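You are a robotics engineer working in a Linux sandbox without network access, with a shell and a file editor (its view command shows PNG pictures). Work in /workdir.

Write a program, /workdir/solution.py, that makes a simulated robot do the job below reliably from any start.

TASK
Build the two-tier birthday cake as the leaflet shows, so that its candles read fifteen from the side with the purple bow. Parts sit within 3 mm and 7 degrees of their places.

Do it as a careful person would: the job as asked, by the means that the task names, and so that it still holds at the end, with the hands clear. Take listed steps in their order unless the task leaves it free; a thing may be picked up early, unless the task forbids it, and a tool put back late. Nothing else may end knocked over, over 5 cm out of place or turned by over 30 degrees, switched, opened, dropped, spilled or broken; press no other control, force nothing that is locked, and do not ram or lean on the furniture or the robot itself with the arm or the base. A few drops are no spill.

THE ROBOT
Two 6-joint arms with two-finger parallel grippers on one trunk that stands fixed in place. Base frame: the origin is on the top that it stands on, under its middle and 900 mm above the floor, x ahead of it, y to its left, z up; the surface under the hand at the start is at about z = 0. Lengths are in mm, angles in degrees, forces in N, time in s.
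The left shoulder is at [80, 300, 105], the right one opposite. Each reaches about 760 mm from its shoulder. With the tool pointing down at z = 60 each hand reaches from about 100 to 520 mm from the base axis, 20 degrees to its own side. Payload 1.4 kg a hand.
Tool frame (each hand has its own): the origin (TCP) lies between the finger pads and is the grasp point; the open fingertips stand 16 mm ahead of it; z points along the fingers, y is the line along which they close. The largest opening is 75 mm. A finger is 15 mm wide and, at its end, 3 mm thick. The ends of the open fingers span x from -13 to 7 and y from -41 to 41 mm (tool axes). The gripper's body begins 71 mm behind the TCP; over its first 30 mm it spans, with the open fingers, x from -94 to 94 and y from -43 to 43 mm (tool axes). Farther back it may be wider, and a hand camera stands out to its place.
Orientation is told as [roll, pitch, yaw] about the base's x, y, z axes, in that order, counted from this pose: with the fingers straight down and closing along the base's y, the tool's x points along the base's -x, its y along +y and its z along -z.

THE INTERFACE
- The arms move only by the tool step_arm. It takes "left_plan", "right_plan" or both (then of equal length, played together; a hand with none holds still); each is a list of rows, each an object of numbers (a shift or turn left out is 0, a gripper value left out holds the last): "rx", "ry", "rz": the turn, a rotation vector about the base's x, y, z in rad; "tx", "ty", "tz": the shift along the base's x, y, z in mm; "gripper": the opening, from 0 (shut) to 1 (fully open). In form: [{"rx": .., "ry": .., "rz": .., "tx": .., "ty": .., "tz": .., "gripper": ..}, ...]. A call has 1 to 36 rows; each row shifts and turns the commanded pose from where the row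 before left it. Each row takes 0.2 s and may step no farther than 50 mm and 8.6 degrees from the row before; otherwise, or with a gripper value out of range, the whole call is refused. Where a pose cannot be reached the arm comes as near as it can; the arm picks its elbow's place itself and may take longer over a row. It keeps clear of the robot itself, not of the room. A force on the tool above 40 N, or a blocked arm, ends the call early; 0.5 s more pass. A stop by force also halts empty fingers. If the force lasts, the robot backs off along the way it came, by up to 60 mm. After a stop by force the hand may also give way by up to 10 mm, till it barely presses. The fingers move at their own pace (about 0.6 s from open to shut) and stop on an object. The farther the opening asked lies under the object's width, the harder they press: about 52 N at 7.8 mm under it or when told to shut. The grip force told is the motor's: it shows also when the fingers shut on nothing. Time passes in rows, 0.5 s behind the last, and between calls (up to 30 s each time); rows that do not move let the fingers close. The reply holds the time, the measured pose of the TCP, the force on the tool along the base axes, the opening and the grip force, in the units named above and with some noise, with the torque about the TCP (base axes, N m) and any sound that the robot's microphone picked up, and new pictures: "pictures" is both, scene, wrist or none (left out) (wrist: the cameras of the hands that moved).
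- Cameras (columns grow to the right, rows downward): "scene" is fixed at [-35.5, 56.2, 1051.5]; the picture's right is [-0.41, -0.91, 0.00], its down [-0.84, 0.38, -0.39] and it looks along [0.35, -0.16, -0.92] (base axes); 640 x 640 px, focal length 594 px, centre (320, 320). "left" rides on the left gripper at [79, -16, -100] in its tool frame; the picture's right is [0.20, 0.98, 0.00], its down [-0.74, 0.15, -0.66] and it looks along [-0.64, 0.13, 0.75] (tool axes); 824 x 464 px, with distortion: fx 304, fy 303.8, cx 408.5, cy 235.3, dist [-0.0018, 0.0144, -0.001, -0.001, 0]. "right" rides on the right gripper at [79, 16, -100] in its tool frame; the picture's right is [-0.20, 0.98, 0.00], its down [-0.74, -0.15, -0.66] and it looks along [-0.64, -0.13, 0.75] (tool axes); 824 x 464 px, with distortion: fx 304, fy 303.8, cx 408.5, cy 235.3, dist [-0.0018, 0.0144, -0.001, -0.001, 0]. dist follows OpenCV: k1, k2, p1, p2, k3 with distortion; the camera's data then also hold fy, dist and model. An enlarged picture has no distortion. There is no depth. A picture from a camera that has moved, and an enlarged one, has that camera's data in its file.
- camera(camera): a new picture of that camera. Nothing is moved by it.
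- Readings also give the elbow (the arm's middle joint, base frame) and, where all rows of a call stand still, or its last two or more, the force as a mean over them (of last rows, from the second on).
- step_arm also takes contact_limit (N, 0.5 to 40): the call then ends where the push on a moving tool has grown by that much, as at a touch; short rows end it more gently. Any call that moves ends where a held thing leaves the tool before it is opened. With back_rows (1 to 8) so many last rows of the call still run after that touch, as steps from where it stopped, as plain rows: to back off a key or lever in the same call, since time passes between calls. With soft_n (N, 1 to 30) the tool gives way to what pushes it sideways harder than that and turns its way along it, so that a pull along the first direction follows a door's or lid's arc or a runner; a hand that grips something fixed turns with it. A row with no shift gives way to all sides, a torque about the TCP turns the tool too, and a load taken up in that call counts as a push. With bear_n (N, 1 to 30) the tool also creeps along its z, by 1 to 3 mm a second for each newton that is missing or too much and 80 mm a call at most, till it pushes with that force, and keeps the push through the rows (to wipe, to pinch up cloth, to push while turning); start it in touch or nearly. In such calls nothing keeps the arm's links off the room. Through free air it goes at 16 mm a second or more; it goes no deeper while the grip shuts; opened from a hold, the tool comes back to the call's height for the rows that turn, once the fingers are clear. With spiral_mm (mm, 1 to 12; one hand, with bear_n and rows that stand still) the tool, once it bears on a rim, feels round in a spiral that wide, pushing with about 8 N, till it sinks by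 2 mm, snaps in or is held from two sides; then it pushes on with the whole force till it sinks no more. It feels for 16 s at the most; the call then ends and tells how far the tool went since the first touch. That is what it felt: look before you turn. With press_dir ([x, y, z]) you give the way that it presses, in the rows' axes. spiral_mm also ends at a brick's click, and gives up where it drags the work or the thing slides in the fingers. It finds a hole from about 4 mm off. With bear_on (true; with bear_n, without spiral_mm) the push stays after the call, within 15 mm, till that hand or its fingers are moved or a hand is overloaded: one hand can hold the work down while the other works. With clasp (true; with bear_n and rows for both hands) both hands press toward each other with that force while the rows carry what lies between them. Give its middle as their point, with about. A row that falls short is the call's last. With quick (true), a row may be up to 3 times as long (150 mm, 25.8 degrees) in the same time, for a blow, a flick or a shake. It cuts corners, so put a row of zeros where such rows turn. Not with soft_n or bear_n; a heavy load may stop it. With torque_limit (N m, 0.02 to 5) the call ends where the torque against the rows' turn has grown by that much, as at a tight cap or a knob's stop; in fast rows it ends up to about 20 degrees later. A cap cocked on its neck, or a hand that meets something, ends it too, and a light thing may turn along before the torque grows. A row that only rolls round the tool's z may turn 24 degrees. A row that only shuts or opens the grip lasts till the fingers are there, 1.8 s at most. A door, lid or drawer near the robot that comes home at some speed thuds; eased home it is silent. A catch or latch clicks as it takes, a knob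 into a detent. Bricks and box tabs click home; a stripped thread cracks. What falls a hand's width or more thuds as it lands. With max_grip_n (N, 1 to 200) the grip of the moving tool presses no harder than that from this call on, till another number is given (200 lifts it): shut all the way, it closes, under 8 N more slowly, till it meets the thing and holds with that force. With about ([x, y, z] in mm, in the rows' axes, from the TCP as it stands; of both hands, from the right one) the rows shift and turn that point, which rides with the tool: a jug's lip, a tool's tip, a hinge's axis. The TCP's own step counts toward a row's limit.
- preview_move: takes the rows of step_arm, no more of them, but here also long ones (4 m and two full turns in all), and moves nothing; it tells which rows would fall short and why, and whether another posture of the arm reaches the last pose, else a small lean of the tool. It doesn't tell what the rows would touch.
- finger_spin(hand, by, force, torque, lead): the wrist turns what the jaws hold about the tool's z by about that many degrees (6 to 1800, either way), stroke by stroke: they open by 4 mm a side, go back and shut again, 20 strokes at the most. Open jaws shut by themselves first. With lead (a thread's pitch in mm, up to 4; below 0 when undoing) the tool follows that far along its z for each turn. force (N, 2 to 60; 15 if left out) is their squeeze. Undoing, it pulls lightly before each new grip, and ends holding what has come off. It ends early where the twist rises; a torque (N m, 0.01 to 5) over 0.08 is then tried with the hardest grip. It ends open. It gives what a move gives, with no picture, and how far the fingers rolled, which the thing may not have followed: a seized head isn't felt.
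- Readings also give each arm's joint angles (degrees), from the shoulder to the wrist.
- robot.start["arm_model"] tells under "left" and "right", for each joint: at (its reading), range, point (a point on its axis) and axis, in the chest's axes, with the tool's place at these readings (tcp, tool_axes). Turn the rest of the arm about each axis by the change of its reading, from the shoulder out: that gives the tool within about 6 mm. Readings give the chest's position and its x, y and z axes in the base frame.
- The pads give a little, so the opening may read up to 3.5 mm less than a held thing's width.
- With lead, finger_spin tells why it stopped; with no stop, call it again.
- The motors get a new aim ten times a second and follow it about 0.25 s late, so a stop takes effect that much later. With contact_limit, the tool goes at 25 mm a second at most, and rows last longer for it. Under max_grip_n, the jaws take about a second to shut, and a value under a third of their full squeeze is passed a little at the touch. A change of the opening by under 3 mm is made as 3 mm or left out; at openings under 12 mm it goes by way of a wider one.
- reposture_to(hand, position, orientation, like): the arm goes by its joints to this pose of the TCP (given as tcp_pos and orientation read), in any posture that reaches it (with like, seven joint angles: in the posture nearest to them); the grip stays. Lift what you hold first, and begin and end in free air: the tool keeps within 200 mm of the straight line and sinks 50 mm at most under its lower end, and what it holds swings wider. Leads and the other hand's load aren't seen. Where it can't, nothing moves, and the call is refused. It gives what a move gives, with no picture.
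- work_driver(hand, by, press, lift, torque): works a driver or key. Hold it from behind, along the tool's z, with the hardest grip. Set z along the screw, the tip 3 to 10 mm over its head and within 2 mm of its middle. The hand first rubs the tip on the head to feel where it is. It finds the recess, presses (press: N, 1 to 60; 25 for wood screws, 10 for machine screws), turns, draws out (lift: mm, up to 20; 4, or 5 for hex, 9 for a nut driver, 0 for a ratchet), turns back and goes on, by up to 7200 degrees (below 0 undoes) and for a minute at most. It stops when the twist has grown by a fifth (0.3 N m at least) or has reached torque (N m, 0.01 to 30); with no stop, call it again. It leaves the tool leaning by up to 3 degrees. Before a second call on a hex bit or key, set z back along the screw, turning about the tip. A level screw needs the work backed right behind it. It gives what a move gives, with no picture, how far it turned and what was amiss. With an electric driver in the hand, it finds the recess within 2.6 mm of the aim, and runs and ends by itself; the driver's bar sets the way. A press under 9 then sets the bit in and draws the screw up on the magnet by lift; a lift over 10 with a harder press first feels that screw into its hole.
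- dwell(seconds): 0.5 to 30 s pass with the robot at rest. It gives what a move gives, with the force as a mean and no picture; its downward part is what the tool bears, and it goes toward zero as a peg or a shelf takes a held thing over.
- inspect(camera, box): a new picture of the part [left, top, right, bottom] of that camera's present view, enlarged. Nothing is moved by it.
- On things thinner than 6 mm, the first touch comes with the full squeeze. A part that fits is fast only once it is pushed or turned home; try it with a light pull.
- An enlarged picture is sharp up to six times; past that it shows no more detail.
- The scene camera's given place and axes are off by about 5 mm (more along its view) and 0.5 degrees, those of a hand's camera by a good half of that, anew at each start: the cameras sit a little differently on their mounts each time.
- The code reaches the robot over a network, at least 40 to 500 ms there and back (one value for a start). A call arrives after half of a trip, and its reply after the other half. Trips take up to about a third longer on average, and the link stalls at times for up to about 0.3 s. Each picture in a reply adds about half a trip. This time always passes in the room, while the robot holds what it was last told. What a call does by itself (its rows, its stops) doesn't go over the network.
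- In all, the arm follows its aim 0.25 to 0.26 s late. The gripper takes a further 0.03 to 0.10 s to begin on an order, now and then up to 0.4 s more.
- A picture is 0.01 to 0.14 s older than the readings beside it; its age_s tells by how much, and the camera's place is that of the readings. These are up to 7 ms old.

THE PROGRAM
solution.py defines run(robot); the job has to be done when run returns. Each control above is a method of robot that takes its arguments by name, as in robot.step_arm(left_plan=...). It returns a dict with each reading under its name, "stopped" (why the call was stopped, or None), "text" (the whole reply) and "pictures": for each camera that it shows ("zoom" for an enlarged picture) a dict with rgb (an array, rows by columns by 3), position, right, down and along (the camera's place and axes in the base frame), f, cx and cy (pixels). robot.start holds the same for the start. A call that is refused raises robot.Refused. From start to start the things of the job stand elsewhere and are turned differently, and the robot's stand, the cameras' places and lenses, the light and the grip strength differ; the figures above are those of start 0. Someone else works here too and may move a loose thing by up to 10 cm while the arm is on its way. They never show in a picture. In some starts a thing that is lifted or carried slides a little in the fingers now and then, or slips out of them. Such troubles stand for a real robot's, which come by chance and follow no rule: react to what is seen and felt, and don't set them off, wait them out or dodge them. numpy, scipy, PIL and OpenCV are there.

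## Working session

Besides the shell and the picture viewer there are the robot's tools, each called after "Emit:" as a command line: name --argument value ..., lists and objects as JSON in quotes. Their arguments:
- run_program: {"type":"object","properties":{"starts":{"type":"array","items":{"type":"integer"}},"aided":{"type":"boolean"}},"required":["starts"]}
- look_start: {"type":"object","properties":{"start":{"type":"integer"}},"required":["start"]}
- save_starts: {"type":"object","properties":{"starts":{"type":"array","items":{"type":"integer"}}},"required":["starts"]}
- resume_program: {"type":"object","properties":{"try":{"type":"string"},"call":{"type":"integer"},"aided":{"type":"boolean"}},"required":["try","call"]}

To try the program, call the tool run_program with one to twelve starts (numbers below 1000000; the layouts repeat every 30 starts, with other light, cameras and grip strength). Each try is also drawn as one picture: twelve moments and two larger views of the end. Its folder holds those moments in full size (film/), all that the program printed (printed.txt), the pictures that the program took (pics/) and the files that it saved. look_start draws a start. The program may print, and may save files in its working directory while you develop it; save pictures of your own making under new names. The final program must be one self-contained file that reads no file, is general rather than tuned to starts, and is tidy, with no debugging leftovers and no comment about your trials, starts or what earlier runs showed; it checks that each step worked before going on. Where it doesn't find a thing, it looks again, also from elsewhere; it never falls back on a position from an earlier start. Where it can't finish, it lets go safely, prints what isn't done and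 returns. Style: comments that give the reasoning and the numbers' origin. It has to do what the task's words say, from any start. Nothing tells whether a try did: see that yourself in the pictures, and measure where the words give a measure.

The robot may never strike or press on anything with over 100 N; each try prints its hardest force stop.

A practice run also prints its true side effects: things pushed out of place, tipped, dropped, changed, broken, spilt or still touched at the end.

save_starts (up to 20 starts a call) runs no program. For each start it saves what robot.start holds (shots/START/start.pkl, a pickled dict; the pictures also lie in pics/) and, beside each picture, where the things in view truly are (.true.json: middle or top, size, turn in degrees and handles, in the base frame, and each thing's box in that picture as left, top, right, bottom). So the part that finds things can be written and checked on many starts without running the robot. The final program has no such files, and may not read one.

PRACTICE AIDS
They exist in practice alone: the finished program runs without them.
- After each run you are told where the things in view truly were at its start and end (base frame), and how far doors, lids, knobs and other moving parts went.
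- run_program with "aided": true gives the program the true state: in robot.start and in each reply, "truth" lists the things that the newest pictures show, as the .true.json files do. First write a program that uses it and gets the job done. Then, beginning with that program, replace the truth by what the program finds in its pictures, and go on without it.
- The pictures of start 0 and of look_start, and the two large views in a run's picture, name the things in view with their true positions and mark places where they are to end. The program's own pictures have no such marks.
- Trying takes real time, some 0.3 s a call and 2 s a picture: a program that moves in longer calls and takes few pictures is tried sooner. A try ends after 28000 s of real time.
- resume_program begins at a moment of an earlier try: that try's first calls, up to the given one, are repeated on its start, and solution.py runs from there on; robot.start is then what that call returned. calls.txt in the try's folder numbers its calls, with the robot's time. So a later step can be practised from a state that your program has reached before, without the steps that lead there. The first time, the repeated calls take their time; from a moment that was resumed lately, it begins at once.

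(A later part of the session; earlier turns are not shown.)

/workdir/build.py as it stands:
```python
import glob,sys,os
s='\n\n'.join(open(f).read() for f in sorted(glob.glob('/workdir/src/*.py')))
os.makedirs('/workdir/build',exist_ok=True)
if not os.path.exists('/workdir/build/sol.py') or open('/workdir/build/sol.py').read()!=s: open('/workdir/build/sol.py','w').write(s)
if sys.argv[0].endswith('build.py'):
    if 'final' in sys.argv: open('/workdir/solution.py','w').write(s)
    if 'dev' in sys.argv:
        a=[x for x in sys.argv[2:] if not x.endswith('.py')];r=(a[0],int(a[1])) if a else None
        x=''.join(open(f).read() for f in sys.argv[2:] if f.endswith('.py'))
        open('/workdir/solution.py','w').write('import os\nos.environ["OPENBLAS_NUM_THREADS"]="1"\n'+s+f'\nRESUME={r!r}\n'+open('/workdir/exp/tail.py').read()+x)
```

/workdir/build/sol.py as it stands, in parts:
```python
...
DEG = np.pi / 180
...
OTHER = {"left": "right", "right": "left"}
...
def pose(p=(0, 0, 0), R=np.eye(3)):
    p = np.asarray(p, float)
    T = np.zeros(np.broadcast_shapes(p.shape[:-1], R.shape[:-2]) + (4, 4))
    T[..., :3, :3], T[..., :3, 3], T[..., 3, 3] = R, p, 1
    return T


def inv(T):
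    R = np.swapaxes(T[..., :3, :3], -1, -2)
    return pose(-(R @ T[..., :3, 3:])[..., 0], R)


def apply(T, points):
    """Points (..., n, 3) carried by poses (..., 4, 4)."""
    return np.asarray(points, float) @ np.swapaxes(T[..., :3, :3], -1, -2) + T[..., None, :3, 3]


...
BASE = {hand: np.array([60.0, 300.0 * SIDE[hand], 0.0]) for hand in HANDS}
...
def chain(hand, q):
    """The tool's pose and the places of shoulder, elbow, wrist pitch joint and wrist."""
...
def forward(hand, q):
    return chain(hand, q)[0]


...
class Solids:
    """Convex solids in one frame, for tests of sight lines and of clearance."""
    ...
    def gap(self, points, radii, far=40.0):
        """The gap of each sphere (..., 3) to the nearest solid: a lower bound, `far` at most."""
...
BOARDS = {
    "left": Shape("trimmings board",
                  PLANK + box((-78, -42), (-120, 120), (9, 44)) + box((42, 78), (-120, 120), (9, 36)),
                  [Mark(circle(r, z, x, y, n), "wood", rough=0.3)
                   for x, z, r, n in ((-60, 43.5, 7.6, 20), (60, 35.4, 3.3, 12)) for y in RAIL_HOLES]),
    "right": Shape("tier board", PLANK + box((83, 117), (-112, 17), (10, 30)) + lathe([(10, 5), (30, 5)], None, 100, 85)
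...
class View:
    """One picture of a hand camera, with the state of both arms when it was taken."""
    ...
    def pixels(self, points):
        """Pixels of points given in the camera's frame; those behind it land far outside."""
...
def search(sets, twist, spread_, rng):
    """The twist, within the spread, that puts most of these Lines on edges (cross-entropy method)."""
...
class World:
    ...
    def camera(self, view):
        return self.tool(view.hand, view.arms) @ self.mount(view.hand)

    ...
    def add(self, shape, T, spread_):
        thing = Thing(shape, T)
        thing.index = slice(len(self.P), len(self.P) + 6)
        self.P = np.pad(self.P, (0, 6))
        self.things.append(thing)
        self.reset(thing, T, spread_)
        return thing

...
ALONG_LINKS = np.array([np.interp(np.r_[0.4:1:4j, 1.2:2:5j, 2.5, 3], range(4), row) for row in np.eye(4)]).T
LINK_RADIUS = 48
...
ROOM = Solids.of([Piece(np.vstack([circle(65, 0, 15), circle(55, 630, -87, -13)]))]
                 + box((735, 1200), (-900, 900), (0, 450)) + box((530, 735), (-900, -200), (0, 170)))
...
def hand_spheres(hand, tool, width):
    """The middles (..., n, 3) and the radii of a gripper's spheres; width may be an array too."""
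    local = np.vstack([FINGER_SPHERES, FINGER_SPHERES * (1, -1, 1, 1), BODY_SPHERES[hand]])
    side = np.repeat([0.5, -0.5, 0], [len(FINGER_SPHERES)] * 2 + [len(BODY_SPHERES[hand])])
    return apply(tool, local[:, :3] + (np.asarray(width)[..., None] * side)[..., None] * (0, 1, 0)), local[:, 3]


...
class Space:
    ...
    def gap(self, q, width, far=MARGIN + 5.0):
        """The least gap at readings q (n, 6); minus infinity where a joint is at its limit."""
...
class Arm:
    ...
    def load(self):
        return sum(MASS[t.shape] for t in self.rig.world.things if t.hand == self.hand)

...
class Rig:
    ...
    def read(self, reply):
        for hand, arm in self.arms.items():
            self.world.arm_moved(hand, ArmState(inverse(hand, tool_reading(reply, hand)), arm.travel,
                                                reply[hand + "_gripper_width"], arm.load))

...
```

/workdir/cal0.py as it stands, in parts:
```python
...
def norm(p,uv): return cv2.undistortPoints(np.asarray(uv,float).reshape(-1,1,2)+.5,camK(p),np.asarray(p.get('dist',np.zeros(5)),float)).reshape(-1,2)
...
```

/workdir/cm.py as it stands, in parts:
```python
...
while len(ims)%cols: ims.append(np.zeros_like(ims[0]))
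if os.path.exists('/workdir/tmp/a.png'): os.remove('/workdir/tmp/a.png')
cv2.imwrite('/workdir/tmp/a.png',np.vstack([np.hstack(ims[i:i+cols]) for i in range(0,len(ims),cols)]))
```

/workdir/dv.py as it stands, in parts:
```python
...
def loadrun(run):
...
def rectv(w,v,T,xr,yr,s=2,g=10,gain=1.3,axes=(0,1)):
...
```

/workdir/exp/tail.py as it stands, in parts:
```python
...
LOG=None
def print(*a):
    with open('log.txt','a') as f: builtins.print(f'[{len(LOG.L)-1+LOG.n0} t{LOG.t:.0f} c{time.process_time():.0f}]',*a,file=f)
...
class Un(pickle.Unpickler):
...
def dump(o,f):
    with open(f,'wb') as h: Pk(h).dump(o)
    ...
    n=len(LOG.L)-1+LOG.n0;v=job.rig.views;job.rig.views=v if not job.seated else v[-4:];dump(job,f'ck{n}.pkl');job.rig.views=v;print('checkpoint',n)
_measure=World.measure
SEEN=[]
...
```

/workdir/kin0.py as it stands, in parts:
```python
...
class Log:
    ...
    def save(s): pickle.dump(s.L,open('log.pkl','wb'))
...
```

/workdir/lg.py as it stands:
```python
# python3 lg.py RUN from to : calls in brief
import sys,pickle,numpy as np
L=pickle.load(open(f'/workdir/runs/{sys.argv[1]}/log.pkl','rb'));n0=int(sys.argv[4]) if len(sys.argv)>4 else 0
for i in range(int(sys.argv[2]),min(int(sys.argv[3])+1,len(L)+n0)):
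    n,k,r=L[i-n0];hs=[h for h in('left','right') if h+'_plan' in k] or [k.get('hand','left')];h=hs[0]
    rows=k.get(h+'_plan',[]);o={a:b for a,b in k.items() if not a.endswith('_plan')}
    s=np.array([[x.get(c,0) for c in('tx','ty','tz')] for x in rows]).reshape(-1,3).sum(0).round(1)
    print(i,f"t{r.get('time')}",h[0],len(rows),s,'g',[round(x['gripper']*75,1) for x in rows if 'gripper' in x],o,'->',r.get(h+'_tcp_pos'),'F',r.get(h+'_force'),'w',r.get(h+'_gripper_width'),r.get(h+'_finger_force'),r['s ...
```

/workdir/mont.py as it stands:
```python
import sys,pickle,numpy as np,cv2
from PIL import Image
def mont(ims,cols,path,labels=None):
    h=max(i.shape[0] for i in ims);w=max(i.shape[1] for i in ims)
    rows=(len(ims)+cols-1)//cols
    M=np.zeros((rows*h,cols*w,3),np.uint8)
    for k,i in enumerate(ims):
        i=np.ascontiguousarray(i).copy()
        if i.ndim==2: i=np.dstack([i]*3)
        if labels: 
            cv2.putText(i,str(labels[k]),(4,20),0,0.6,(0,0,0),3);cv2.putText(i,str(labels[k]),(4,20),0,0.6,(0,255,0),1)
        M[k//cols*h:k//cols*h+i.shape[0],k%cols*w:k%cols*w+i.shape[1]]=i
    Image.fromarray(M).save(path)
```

```bash
cd /workdir; for s in 1 5 6; do echo == $s; python3 lg.py 013_start$s 55 72 | cut -c1-220; done; for s in 0 1 5 6 9 10 11 12 18 20 24 32; do [ -f runs/012_start$s/log.pkl ] && python3 - <<E
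import pickle
L=pickle.load(open('runs/012_start$s/log.pkl','rb'))
o=[(k.get('max_grip_n'),r['right_gripper_width'],r['right_finger_force']) for n,k,r in L[50:] if 'right_finger_force' in r and r['right_finger_force']>1.5]
print($s,o[:22])
E
done
```

```text
== 1
55 t147.7 r 1 [0 0 0] g [] {'pictures': 'wrist'} -> [316.9, -247.7, 129.1] F [1.9, 2.3, 1.5] w 26.3 0.0  right joints allow a turn about the tool's z of: [70.0, -180.0]
56 t149.3 r 3 [  0.1  -8.2 -26.8] g [26.0] {} -> [316.7, -249.8, 110.5] F [-0.5, 1.5, 1.1] w 26.3 0.2  right joints allow a turn about the tool's z of: [70.0, -180.0]
57 t150.6 r 2 [1.1 2.1 9.4] g [] {} -> [317.9, -250.0, 113.4] F [3.1, 1.2, 1.5] w 26.3 0.0  right joints allow a turn about the tool's z of: [70.0, -180.0]
58 t153.8 r 6 [0. 0. 0.] g [0.0] {'max_grip_n': 12} -> [317.9, -250.5, 113.8] F [2.5, 0.9, 1.4] w 9.7 10.8  right joints allow a turn about the tool's z of: [70.0, -180.0]
59 t155.4 r 4 [ 6.1  2.  35.1] g [] {} -> [319.6, -250.1, 139.1] F [-3.0, -1.5, -7.3] w 9.2 8.6  right joints allow a turn about the tool's z of: [70.0, -180.0]
60 t156.4 r 1 [0 0 0] g [] {'pictures': 'wrist'} -> [319.2, -250.1, 139.2] F [-2.8, -1.2, -6.4] w 9.1 8.3  right joints allow a turn about the tool's z of: [70.0, -180.0]
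61 t160.0 r 13 [ 33.3 140.1  99. ] g [] {} -> [351.9, -114.2, 238.0] F [-2.0, -2.3, -6.6] w 8.9 7.3  right joints allow a turn about the tool's z of: [40.0, -10.0]
62 t161.0 r 1 [0 0 0] g [] {'pictures': 'wrist'} -> [351.9, -114.2, 238.0] F [-1.0, -2.0, -7.5] w 8.9 6.9  right joints allow a turn about the tool's z of: [40.0, -10.0]
63 t166.4 l 33 [ -34.2 -598.2 -147.2] g [10.0] {} -> [252.3, -28.8, 155.5] F [-0.1, 0.5, 1.7] w 10.3 0.1  left hand out of reach, approached as far as the arm can: row 21 (row 21: the arm would meet the other arm; short 
64 t167.4 l 15 [ -98.3 -166.1   22.1] g [10.0] {} -> [252.7, -29.7, 155.5] F [0.1, 0.6, 2.1] w 10.3 0.0  left hand out of reach, approached as far as the arm can: row 1 (row 1: the arm would meet the other arm; short by 
65 t170.7 l 12 [28.1 -8.8  1.7] g [10.0] {} -> [279.9, -44.1, 146.1] F [2.2, -3.8, 1.1] w 10.3 0.1  left joints allow a turn about the tool's z of: [180.0, -60.0]
66 t171.7 l 1 [0 0 0] g [] {'pictures': 'wrist'} -> [279.9, -44.0, 146.1] F [1.8, -3.0, 0.4] w 10.3 0.1  left joints allow a turn about the tool's z of: [180.0, -60.0]
67 t173.0 l 1 [0 0 0] g [] {'pictures': 'wrist'} -> [279.8, -43.9, 146.0] F [1.0, -4.0, 1.5] w 10.3 0.1  left joints allow a turn about the tool's z of: [180.0, -60.0]
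68 tNone l 0 [0. 0. 0.] g [] {'camera': 'left', 'box': [199, 64, 399, 264]} -> None F None w None None  2.30 times; it has an f, cx and cy of its own
69 t199.4 l 0 [0. 0. 0.] g [] {'seconds': 25} -> [278.6, -43.1, 144.8] F [0.7, -2.6, -0.5] w 10.3 0.0  
70 t200.4 r 1 [0 0 0] g [] {'pictures': 'wrist'} -> [352.2, -112.7, 239.2] F [-1.1, -1.3, -5.6] w 8.9 7.3  right joints allow a turn about the tool's z of: [40.0, -10.0]
71 t206.5 l 25 [-53.8 455.6 209. ] g [] {} -> [227.7, 415.6, 353.9] F [1.2, -1.9, -2.0] w 10.3 0.2  left joints allow a turn about the tool's z of: [140.0, -130.0]
72 t210.0 r 13 [ -37.3 -141.5 -101.8] g [] {} -> [319.6, -247.5, 140.5] F [3.2, 1.8, -2.0] w 8.9 7.5  right joints allow a turn about the tool's z of: [70.0, -180.0]
== 5
55 t133.7 r 3 [  1.2  -2.6 -17.5] g [26.0] {} -> [325.0, -452.5, 110.6] F [0.5, 1.4, 2.0] w 25.7 0.1  right joints allow a turn about the tool's z of: [90.0, -160.0] head pan, tilt: [-14.1, 53.4]
56 t134.7 r 2 [-0.4 -2.2  5.5] g [] {} -> [324.8, -453.6, 110.6] F [-1.0, 0.2, 0.3] w 25.7 0.1  right joints allow a turn about the tool's z of: [90.0, -160.0] head pan, tilt: [-14.1, 53.4]
57 t137.5 r 6 [0. 0. 0.] g [0.0] {'max_grip_n': 13.5} -> [324.4, -454.1, 110.7] F [0.1, -0.1, 0.1] w 9.9 10.7  right joints allow a turn about the tool's z of: [90.0, -160.0] head pan, tilt: [-14.1, 53.4]
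58 t139.0 r 4 [ 4.9 -0.9 41.7] g [] {} -> [325.6, -453.4, 138.6] F [-2.6, 1.2, -7.0] w 9.1 35.7  right joints allow a turn about the tool's z of: [90.0, -160.0] head pan, tilt: [-14.1, 53.4]
59 t139.8 r 1 [0 0 0] g [] {'pictures': 'wrist'} -> [325.1, -453.5, 138.6] F [-1.7, 1.9, -7.6] w 7.5 27.2  right joints allow a turn about the tool's z of: [90.0, -160.0] head pan, tilt: [-14.1, 53.4]
60 t143.1 r 13 [ 49.9 103.7  92.2] g [] {} -> [372.1, -351.8, 233.1] F [-4.4, -0.3, -8.6] w 6.0 11.4  right joints allow a turn about the tool's z of: [60.0, -20.0] head pan, tilt: [-14.1, 53.4]
61 t143.8 r 1 [0 0 0] g [] {'pictures': 'wrist'} -> [372.1, -351.7, 233.2] F [-4.4, 1.0, -8.9] w 6.0 11.2  right joints allow a turn about the tool's z of: [60.0, -20.0] head pan, tilt: [-14.1, 53.4]
62 t151.9 l 36 [ 187.4 -611.5 -194.7] g [10.0] {} -> [413.3, -176.7, 165.0] F [-3.7, 5.5, -1.9] w 10.1 0.0  left joints allow a turn about the tool's z of: [50.0, -180.0] head pan, tilt: [-14.1, 53.4]
63 t154.1 l 8 [-85.5 -88.3 -35.4] g [10.0] {} -> [329.8, -268.3, 133.6] F [-2.2, 6.3, -1.6] w 10.1 0.1  left joints allow a turn about the tool's z of: [40.0, -30.0] head pan, tilt: [-14.1, 53.4]
64 t154.9 l 1 [0 0 0] g [] {'pictures': 'wrist'} -> [329.9, -268.7, 134.1] F [-2.5, 6.8, -0.4] w 10.1 0.1  left joints allow a turn about the tool's z of: [40.0, -30.0] head pan, tilt: [-14.1, 53.4]
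65 t155.8 l 1 [0 0 0] g [] {'pictures': 'wrist'} -> [329.8, -268.7, 134.1] F [-2.0, 7.2, -1.3] w 10.1 0.0  left joints allow a turn about the tool's z of: [40.0, -30.0] head pan, tilt: [-14.1, 53.4]
66 tNone l 0 [0. 0. 0.] g [] {'camera': 'left', 'box': [423, 77, 623, 277]} -> None F None w None None  2.30 times; it has an f, cx and cy of its own
67 t181.5 l 0 [0. 0. 0.] g [] {'seconds': 25} -> [329.7, -271.1, 135.6] F [-1.9, 3.7, 0.1] w 10.1 0.0  head pan, tilt: [-14.1, 53.4]
68 t182.3 r 1 [0 0 0] g [] {'pictures': 'wrist'} -> [373.4, -351.7, 235.0] F [-1.2, 0.1, -5.3] w 6.0 11.3  right joints allow a turn about the tool's z of: [60.0, -20.0] head pan, tilt: [-14.1, 53.4]
69 t190.2 l 36 [-66.  691.6 223.1] g [] {} -> [270.5, 417.7, 364.0] F [0.7, -0.5, 2.3] w 10.1 0.0  left joints allow a turn about the tool's z of: [120.0, -130.0] head pan, tilt: [-14.1, 53.4]
70 t192.0 l 6 [-40.4   3.9   1. ] g [] {} -> [228.5, 422.6, 361.9] F [1.0, -0.1, 1.1] w 10.1 0.0  left joints allow a turn about the tool's z of: [130.0, -130.0] head pan, tilt: [-14.1, 53.4]
71 t195.0 r 12 [ -52.9 -102.9 -109.3] g [] {} -> [322.9, -451.3, 133.6] F [0.1, 0.7, -3.0] w 6.0 11.0  right joints allow a turn about the tool's z of: [90.0, -160.0] head pan, tilt: [-14.1, 53.4]
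72 t196.4 r 4 [ -0.6  -1.7 -25. ] g [] {} -> [320.2, -452.9, 112.4] F [1.7, 0.2, 2.2] w 6.0 11.0  right joints allow a turn about the tool's z of: [90.0, -150.0] head pan, tilt: [-14.1, 53.4]
== 6
55 t149.7 r 4 [ -0.9  -4.4 -17.2] g [26.0] {} -> [339.3, -431.8, 117.7] F [-0.1, 0.0, 2.1] w 26.4 0.0  right joints allow a turn about the tool's z of: [50.0, -190.0]
56 t152.9 r 6 [0. 0. 0.] g [0.0] {'max_grip_n': 15} -> [339.3, -432.8, 115.8] F [-1.6, 0.7, 1.7] w 9.3 13.3  right joints allow a turn about the tool's z of: [50.0, -190.0]
57 t154.6 r 4 [ 5.8 -2.2 43.1] g [] {} -> [338.7, -432.1, 141.4] F [-3.3, 2.1, -6.6] w 8.7 10.7  right joints allow a turn about the tool's z of: [50.0, -190.0]
58 t155.6 r 1 [0 0 0] g [] {'pictures': 'wrist'} -> [338.4, -431.9, 141.5] F [-2.8, 2.0, -6.5] w 8.7 10.9  right joints allow a turn about the tool's z of: [50.0, -190.0]
59 t159.3 r 13 [ 43.5 119.4  98.9] g [] {} -> [385.8, -316.1, 241.5] F [-3.1, -0.3, -7.6] w 8.7 10.1  right joints allow a turn about the tool's z of: [30.0, -20.0]
60 t160.3 r 1 [0 0 0] g [] {'pictures': 'wrist'} -> [385.9, -316.1, 241.5] F [-3.5, -0.2, -8.3] w 8.7 10.3  right joints allow a turn about the tool's z of: [30.0, -20.0]
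61 t168.7 l 36 [  87.5 -622.4  -64.4] g [10.0] {} -> [312.7, -193.4, 303.1] F [0.6, -0.6, 0.9] w 10.2 0.1  left joints allow a turn about the tool's z of: [50.0, -10.0]
62 t171.1 l 8 [ -23.6  -84.5 -165.5] g [10.0] {} -> [293.5, -282.8, 143.2] F [0.2, -0.4, 2.0] w 10.2 0.1  left joints allow a turn about the tool's z of: [40.0, -20.0]
63 t172.1 l 1 [0 0 0] g [] {'pictures': 'wrist'} -> [293.5, -283.2, 143.3] F [-0.2, 0.4, 1.2] w 10.2 0.2  left joints allow a turn about the tool's z of: [40.0, -20.0]
64 t173.3 l 1 [0 0 0] g [] {'pictures': 'wrist'} -> [293.4, -283.2, 143.1] F [-0.2, 0.6, 2.2] w 10.2 0.2  left joints allow a turn about the tool's z of: [40.0, -20.0]
65 tNone l 0 [0. 0. 0.] g [] {'camera': 'left', 'box': [325, 25, 525, 225]} -> None F None w None None  2.31 times; it has an f, cx and cy of its own
66 t177.7 l 14 [117.2  90.   29.3] g [10.0] {} -> [400.7, -191.4, 154.8] F [-4.1, 4.9, -1.3] w 10.2 0.1  left joints allow a turn about the tool's z of: [70.0, -160.0]
67 t178.7 l 1 [0 0 0] g [] {'pictures': 'wrist'} -> [400.7, -191.7, 155.3] F [-5.1, 5.3, -2.3] w 10.2 0.1  left joints allow a turn about the tool's z of: [70.0, -160.0]
68 t179.9 l 1 [0 0 0] g [] {'pictures': 'wrist'} -> [400.9, -191.7, 155.4] F [-5.1, 5.4, -2.0] w 10.2 0.0  left joints allow a turn about the tool's z of: [70.0, -160.0]
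69 tNone l 0 [0. 0. 0.] g [] {'camera': 'left', 'box': [317, 90, 517, 290]} -> None F None w None None  2.30 times; it has an f, cx and cy of its own
70 t206.4 l 0 [0. 0. 0.] g [] {'seconds': 25} -> [403.3, -192.8, 158.0] F [-2.9, 4.5, -1.4] w 10.2 0.1  
71 t207.4 r 1 [0 0 0] g [] {'pictures': 'wrist'} -> [387.7, -315.4, 243.0] F [-2.5, -0.7, -6.6] w 8.7 9.9  right joints allow a turn about the tool's z of: [30.0, -20.0]
72 t215.5 l 35 [-180.6  616.2  200.6] g [] {} -> [231.5, 418.6, 362.4] F [0.8, -0.2, 2.0] w 10.2 0.0  left joints allow a turn about the tool's z of: [130.0, -130.0]
0 [(3, 10.8, 3.3), (3, 10.8, 2.9), (None, 0.0, 26.0)]
1 [(4, 11.0, 4.4), (4, 11.0, 3.5), (None, 10.9, 3.5), (None, 10.9, 3.3), (None, 0.0, 16.4)]
5 [(6, 10.7, 5.2), (6, 10.4, 3.9), (None, 9.9, 3.7), (None, 9.9, 3.3), (None, 9.9, 3.6), (None, 9.9, 3.7), (None, 9.9, 4.3), (None, 9.9, 4.0), (None, 9.9, 3.8), (None, 9.9, 3.5), (None, 9.9, 3.7), (None, 9.9, 3.9), (None, 9.9, 4.9)]
6 [(7, 10.5, 6.3), (7, 10.2, 4.3), (None, 10.2, 4.5), (None, 10.2, 4.8), (None, 10.2, 5.0), (None, 10.2, 3.6), (None, 10.2, 3.5), (None, 10.2, 4.6), (None, 10.2, 3.8), (None, 10.2, 4.0), (None, 10.2, 4.0), (None, 10.2, 4.0), (None, 10.2, 4.5)]
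9 [(8.5, 10.4, 6.0), (8.5, 10.1, 4.8), (None, 10.1, 4.2), (None, 10.1, 5.1), (None, 10.1, 4.6), (None, 10.1, 4.6), (None, 10.1, 4.6), (None, 10.1, 4.9), (None, 10.1, 4.6), (None, 10.1, 5.0), (None, 10.1, 4.9), (None, 10.1, 3.9), (None, 10.1, 4.4)]
10 [(11, 9.6, 7.5), (11, 9.6, 7.5), (None, 9.6, 7.3), (None, 9.6, 8.2), (None, 9.6, 7.5), (None, 9.6, 7.4), (None, 9.6, 7.4), (None, 9.6, 7.1), (None, 9.6, 6.8), (None, 9.6, 7.1), (None, 9.6, 7.5), (None, 9.6, 7.2), (None, 9.6, 7.4)]
11 [(16, 9.4, 11.9), (16, 7.8, 33.2), (None, 5.9, 16.9), (None, 5.9, 16.3), (None, 5.9, 16.8), (None, 5.9, 16.6), (None, 5.9, 15.8), (None, 5.9, 16.3), (None, 5.9, 15.9), (None, 5.7, 16.7), (None, 5.7, 16.8), (None, 5.7, 15.9), (None, 5.7, 16.0)]
12 [(None, 0.0, 39.5), (None, 0.0, 38.8), (None, 0.0, 39.5), (None, 0.0, 39.8), (None, 0.0, 38.8)]
18 [(None, 0.0, 39.8), (None, 0.0, 40.2), (None, 0.0, 40.3), (None, 0.0, 40.2), (None, 0.0, 40.3)]
32 [(5, 11.3, 4.6), (5, 11.3, 4.3), (None, 0.0, 28.0)]
```

```bash
cd /workdir; cat > exp/t23.py <<'E'
from dv import *
import re,collections
D=pickle.load(open('runs/013_start3/pv.pkl','rb'))
print(collections.Counter(re.sub(r'[-\d.]+','#',t)[:230] for h,Q,t in D).most_common(8))
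for h,Q,t in D[:60]:
    if 'meet' in t: print(t[:600]);break
E
python3 exp/t23.py 2>&1 | cut -c1-2500 || true; PYTHONPATH=/workdir python3 exp/t23.py | cut -c1-2500
```

```text
[('every row is in reach', 302), ("right hand would fall short: row #, #, #, #, #, #, #, # (row #: the arm would meet the robot's body; short by # mm and # degrees; no clear posture reaches the last pose from here)", 6), ("right hand would fall short: row #, #, #, # (row #: the arm would meet the robot's body; short by # mm and # degrees; no clear posture reaches the last pose from here; it does with the tool turned by [#, #, #] degrees about the ba", 5), ("right hand would fall short: row #, #, #, #, # (row #: the arm would meet the robot's body; short by # mm and # degrees; no clear posture reaches the last pose from here)", 5), ("left hand would fall short: row #, #, #, #, #, #, #, #, #, #, # (row #: the arm would meet the robot's body; short by # mm and # degrees; no clear posture reaches the last pose from here)", 5), ("right hand would fall short: row #, #, #, #, #, #, #, #, # (row #: the arm would meet the robot's body; short by # mm and # degrees; no clear posture reaches the last pose from here)", 5), ("right hand would fall short: row #, #, #, #, #, #, #, #, #, #, #, #, #, #, #, #, #, #, #, #, #, #, #, #, #, #, #, #, #, # (row #: the arm would meet the robot's body; short by # mm and # degrees; no clear posture reaches the last ", 4), ("left hand would fall short: row #, #, # (row #: the arm would meet the robot's body; short by # mm and # degrees; no clear posture reaches the last pose from here; it does with the tool turned by [#, #, #] degrees about the base a", 4)]
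right hand would fall short: row 23, 24, 25, 26, 27, 28, 29, 30, 31, 32, 33, 34, 35 (row 23: the arm would meet the robot's body; short by 5.0 mm and 1.0 degrees; no clear posture reaches the last pose from here)Traceback (most recent call last):
  File "/workdir/exp/t23.py", line 1, in <module>
    from dv import *
  File "/workdir/dv.py", line 6, in <module>
    import sol
  File "/workdir/build/sol.py", line 13, in <module>
    import cv2
ModuleNotFoundError: No module named 'cv2'
```

```bash
cd /workdir; cat > exp/t23.py <<'E'
from dv import *
import re,collections
D=pickle.load(open('runs/013_start3/pv.pkl','rb'))
print(collections.Counter(re.search(r'\(row \d+: ([^;]*)',t).group(1) for h,Q,t in D if 'short' in t))
ok=[];bad=[]
for h,Q,t in D:
    m=re.search(r'\(row (\d+): ([^;]*)',t);n=int(m.group(1))-1 if m else len(Q)
    mir=np.array([1,1,1,1,1,1]) if h=='left' else np.array([-1,1,1,1,-1,-1])
    ok+=list(Q[6:n]*mir)
    if m and 'body' in m.group(2): bad.append(Q[n]*mir)
ok=np.array(ok);bad=np.array(bad);print(len(ok),len(bad))
pickle.dump((ok,bad),open('tmp/self.pkl','wb'))
def feats(q):
    tool,pts=chain('left',q);m,r=hand_spheres('left',tool,np.full(len(q),75.))
    own=np.hstack([pts[:,:1]*(1,1,.3),pts[:,:1],(ALONG_LINKS@pts)[:,:3]])
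    near=(np.linalg.norm(m[:,:,None]-own[:,None],axis=-1)-r[:,None]-LINK_RADIUS)
    L=ALONG_LINKS@pts
    nl=np.linalg.norm(L[:,6:,None]-own[:,None,:2],axis=-1)-2*LINK_RADIUS
    mast=Solids(ROOM.planes[:1],ROOM.centres[:1],ROOM.radii[:1])
    return np.c_[near.min(1),nl.min((1,2)),mast.gap(m,r,200).min(1),mast.gap(L,48,200).min(1),(m[...,2]-r).min(1)]
fo,fb=feats(ok),feats(bad)
print('ok pct',np.percentile(fo,[0,.5,2],axis=0).round())
for q,f in list(zip(bad,fb))[:200]:
    if f[:5].min()>0 and f[6:8].min()>0: print((q/DEG).round(),f.round(),forward('left',q)[:3,3].round())
E
python3 exp/t23.py | cut -c1-200
```

```text
Counter({"the arm would meet the robot's body": 118})
10749 118
ok pct [[-20. -12. -25.  -7.  35. -17. -69. -25. -78.]
 [ 14.   2.  -3.  17.  52.  19. -42.   5. -32.]
 [ 43.  20.  15.  33.  63.  48.   7.  40.   1.]]
[ -7.  18. 150.  74. -66.  53.] [ 23.  30.  61.  91. 109.  31. 100. 200.   7.] [142. 122. 102.]
[-31. -13. 156.  49. -64.  78.] [ 42.  38.  79. 117. 149.  28.  47. 183.  36.] [79. 91. 99.]
[-28.  18. 141.  71. -50.  67.] [ 24.  36.  83. 111. 144.  74.  58. 195.  -9.] [ 94. 108.  67.]
[ 41.  19. 133.  69.  16. -24.] [  9.  35.   7.  35.  77. 110. 200. 200. -13.] [ 90. 410.  20.]
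[-18. -12. 155.  52. -47.  46.] [ 19.  28.  63.  84. 118.  27.  81. 200.   4.] [ 97. 137.  53.]
[ 49.  -2. 139.  68. -53. -76.] [ 10.  10.  89. 118. 149.  85. 200. 200.  14.] [222. 323.  49.]
[ 38.  10. 143.  76.  39. -66.] [  3.   2.  65.  97. 119.  58. 200. 200.   4.] [ 41. 459.  71.]
[-21.  20. 148.  61. -58.  53.] [ 22.  49.  83.  94. 115.  52.  69. 200. -22.] [ 99. 113.  58.]
[ 34. -39. 151.  60.  18. -68.] [ 15.   6.  76. 109. 150.  37. 200. 118.  28.] [107. 441.  53.]
[ 52. -24. 153.  59.  53. -79.] [ 31.  27.  74. 109. 136.  31. 200. 136.  55.] [  6. 488. 101.]
[ 20.  15. 140.  65.  34. -27.] [ 15.  25.  11.  38.  79.  82. 200. 200. -10.] [103. 433.  36.]
[-39.  18. 153.  80. -77.  70.] [ 41.  23.  48.  84. 127.  13.  17. 161.  17.] [ 51.  87. 114.]
[ 23. -56. 147.  80.  56. -72.] [ 56.   7.  58.  91. 122.  40. 200. 137. 114.] [ 45. 468. 175.]
[-135.  -10.   75.   75.   -0.   -0.] [261. 196. 126. 105.  98. 266.  18.  54. 296.] [-147.   95.  311.]
[-72. -38. 149.  54. -10.  50.] [ 29.  18.  88. 119. 157.  54.  43. 108.  23.] [ 46. 146.  51.]
[ 15.  19. 134.  63.   2.  -9.] [ 28.   2.   2.  44.  93. 113. 200. 200. -24.] [151. 337.  -5.]
[ 19. -26. 155.  78.  59. -31.] [ 20.   6.  12.  13.  41.   5. 200. 167.  55.] [ 43. 457. 127.]
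[-134.  -10.   75.   75.    0.    0.] [261. 196. 126. 105.  98. 266.  11.  50. 296.] [-142.   91.  311.]
[-134.  -10.   75.   75.    0.    0.] [261. 196. 126. 105.  98. 266.  13.  52. 296.] [-144.   92.  311.]
[-132.  -10.   75.   75.   -0.   -0.] [261. 196. 126. 105.  98. 266.   0.  44. 296.] [-135.   83.  311.]
[-136.  -10.   75.   75.   -0.   -0.] [261. 196. 126. 105.  98. 266.  20.  56. 296.] [-149.   97.  311.]
[-138.  -10.   75.   75.   -0.   -0.] [261. 196. 126. 105.  98. 266.  31.  62. 296.] [-156.  105.  311.]
[-32.  46. 154.  75.  68. -41.] [  2.  21.  33.  32.  54.  -4. 172. 168. -27.] [214. 399.  79.]
[-135.  -10.   75.   75.    0.    0.] [261. 196. 126. 105.  98. 266.  16.  53. 296.] [-146.   94.  311.]
[ 22.   5. 137.  72.  19.  24.] [  1.   4.   6.  48.  96.  87. 200. 200.   8.] [112. 362.  39.]
[ 47.  13. 135.  66.  22. -45.] [ 35.  36.  54.  72. 105. 105. 200. 200.  -6.] [ 72. 447.  24.]
[-37. -38. 152.  63.  51.  67.] [  4.   3.  72. 106. 147.  33. 150. 177.  33.] [203. 321.  59.]
```

```bash
cd /workdir; cat > exp/t24.py <<'E'
from dv import *
exec(open('exp/tail.py').read().split('_measure=')[0].replace('def print','def print_'))
ims=[]
for f in sorted(glob.glob('runs/013_start32/v*.pkl')):
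    w,v=Un(open(f,'rb')).load();o=OTHER[v.hand];im=v.rgb.copy();C=inv(w.camera(v))
    c=np.array(list(itertools.product((-36,36),(-100,100),(0,58))))+BASE[o]
    for a,b in itertools.combinations(c,2):
        if (a!=b).sum()==1: cv2.polylines(im,[v.pixels(apply(C,np.linspace(a,b,20))).astype(np.int32)],False,(0,255,0),1)
    u=v.pixels(apply(C,BASE[o][None]+(0,0,50)))[0];x=int(np.clip(u[0]-200,0,424));y=int(np.clip(u[1]-150,0,164));ims.append(im[y:y+300,x:x+400])
while len(ims)%3: ims.append(ims[0]*0)
Image.fromarray(np.vstack([np.hstack(ims[i:i+3]) for i in range(0,len(ims),3)])).save('tmp/a.png')
E
rm -f tmp/a.png; python3 exp/t24.py
```

```text
(no output)
```

View /workdir/tmp/a.png

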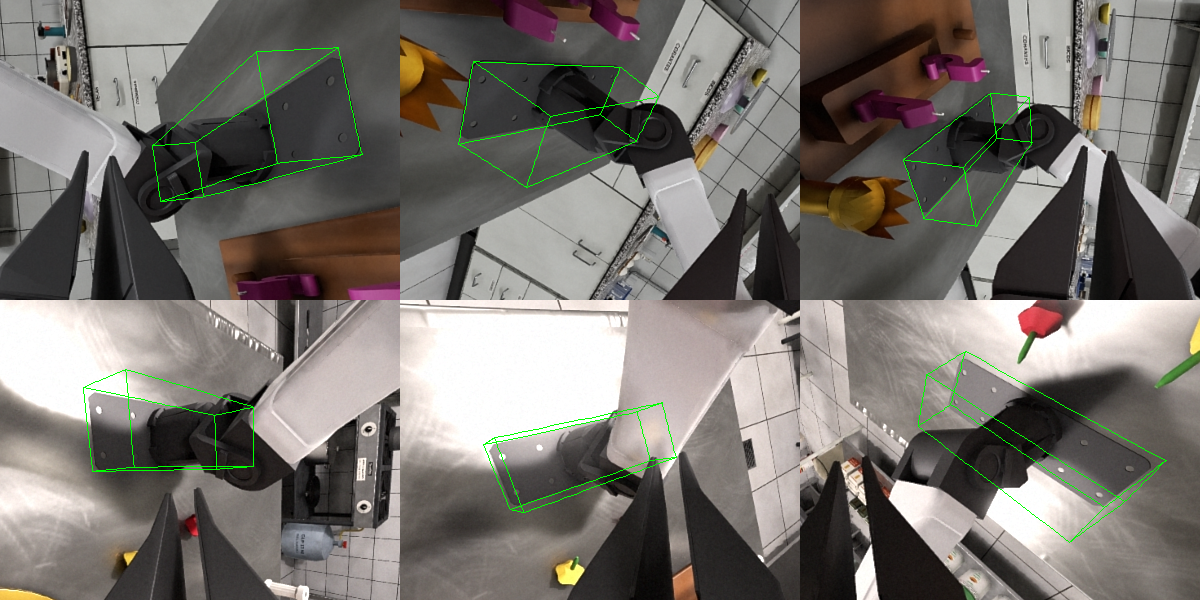

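```bash
cd /workdir; python3 - <<'E'
import pickle,glob
seen=set()
import re
for f in sorted(glob.glob('runs/01[0-3]_*/log.pkl')):
    try: L=pickle.load(open(f,'rb'))
    except Exception: continue
    for n,k,r in L:
        for l in r.get('text','').split('\n'):
            if l.startswith(('left_','right_','time','chest','head')) or 'joints allow' in l: continue
            key=re.sub(r'[-\d.]+|left|right','#',l)
            if key not in seen: seen.add(key);print(f[5:-8],n,r.get('stopped'),'|',l[:420])
E
ls runs/013_start6/pics | tail -12; python3 - <<'E'
import cv2,glob,numpy as np
fs=[f for s in (1,5,6) for f in sorted(glob.glob(f'/workdir/runs/013_start{s}/pics/*zoom*.png'))]
cv2.imwrite('/workdir/tmp/b.png',np.hstack([cv2.resize(cv2.imread(f),(300,300)) for f in fs]))
E
```

```text
010_start10 camera None | taken
010_start10 inspect None | 3.39 times; it has an f, cx and cy of its own
011_start32 step_arm None | left hand out of reach, approached as far as the arm can: row 17 (row 17: the arm would meet the robot's body; short by 6.0 mm and 4.0 degrees)
012_start0 step_arm stopped in row 12 (right hand): the held thing left the tool; the commanded pose is now the measured one | stopped in row 12 (right hand): the held thing left the tool; the commanded pose is now the measured one
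013_start1 step_arm None | left hand out of reach, approached as far as the arm can: row 21 (row 21: the arm would meet the other arm; short by 8.0 mm and 1.0 degrees)
013_start20 step_arm stopped in row 3 (right hand): it sank and bears again, or is held from two sides; the commanded pose is now the measured one | the right tool went since the first touch: [3.3, -2.5, -23.0]
013_start20 step_arm stopped in row 3 (right hand): it sank and bears again, or is held from two sides; the commanded pose is now the measured one | stopped in row 3 (right hand): it sank and bears again, or is held from two sides; the commanded pose is now the measured one
088_zoom.json
088_zoom.png
091_left.json
091_left.png
092_left.json
092_left.png
093_zoom.json
093_zoom.png
096_right.json
096_right.png
103_right.json
103_right.png
```

View /workdir/tmp/b.png

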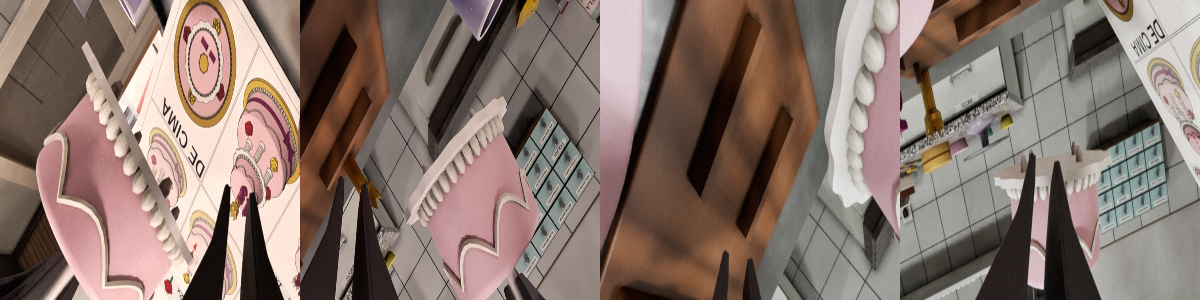

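```bash
cd /workdir; cat > exp/t25.py <<'E'
from dv import *
exec(open('exp/tail.py').read().split('_measure=')[0].replace('def print','def print_'))
L=loadrun('013_start6');w=Un(open('runs/013_start6/w65.pkl','rb')).load()
B=[t for t in w.things if t.shape is BOARDS['right']][0].T
p=L[64][2]['pictures']['left'];v=View('left',p,w.arms)
print((inv(B)@w.camera(v))[:3,3])
ims=[rectv(w,v,B@pose((0,0,z)),(-125,35),(-100,60),s=3,gain=2) for z in (22,30)]
Image.fromarray(np.hstack(ims)).save('tmp/a.png')
E
rm -f tmp/a.png; python3 exp/t25.py
```

```text
[ -25.37 -271.37  193.3 ]
```

View /workdir/tmp/a.png

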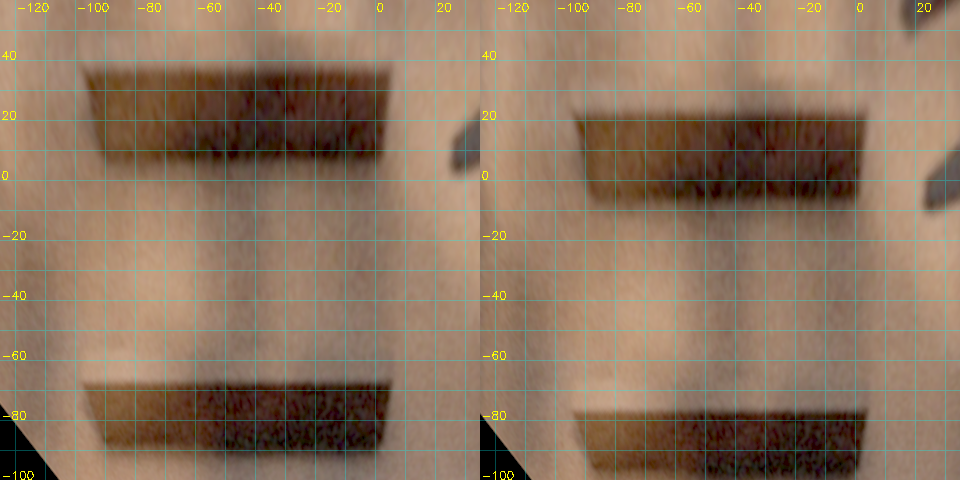

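```bash
cd /workdir; cat > exp/t26.py <<'E'
import pickle,glob,sys,numpy as np,collections
for f in sorted(glob.glob('runs/'+sys.argv[1]+'/log.pkl')):
    try: L=pickle.load(open(f,'rb'))
    except Exception: continue
    known=collections.defaultdict(list);out=[]
    for t in L[0][2].get('truth',[]): known[t['name']].append(np.array(t['centre']))
    for i,(n,k,r) in enumerate(L):
        for t in r.get('truth',[]):
            if 'centre' not in t: continue
            c=np.array(t['centre']);ks=known[t['name']]
            d=min([np.linalg.norm(c-x) for x in ks],default=0)
            near=min(np.linalg.norm(c-np.array(r[h+'_tcp_pos'])) for h in('left','right')) if 'left_tcp_pos' in r else 0
            held=min([np.linalg.norm(c-np.array(r[h+'_tcp_pos'])) for h in('left','right') if r.get(h+'_finger_force',0)>2],default=999)
            if d>12 and held>75 and c[2]<75: out.append(f"{i} {t['name']} {c} d{d:.0f} near{near:.0f}")
            if d>3 or not ks: ks.append(c)
    if out: print(f[5:-8],len(L),out[:6])
E
python3 exp/t26.py '0*' | cut -c1-420; ls runs | cut -c1-3 | uniq -c
```

```text
006_start7 26 ['20 yellow rose pick [253.  70.  11.] d180 near515']
007_start10 29 ['5 yellow rose pick [661. 126.  22.] d292 near673']
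007_start24 29 ['7 red rose pick [277. -38.  28.] d291 near514']
010_start10 21 ['5 yellow rose pick [661. 126.  22.] d292 near0']
012_start10 75 ['2 yellow rose pick [661. 126.  22.] d292 near460']
013_start10 128 ['2 yellow rose pick [661. 126.  22.] d292 near459']
013_start24 106 ['11 red rose pick [277. -38.  28.] d291 near247']
      1 003
      3 004
      2 005
      1 006
     12 007
      1 008
      1 009
      4 010
      4 011
     10 012
     12 013
```

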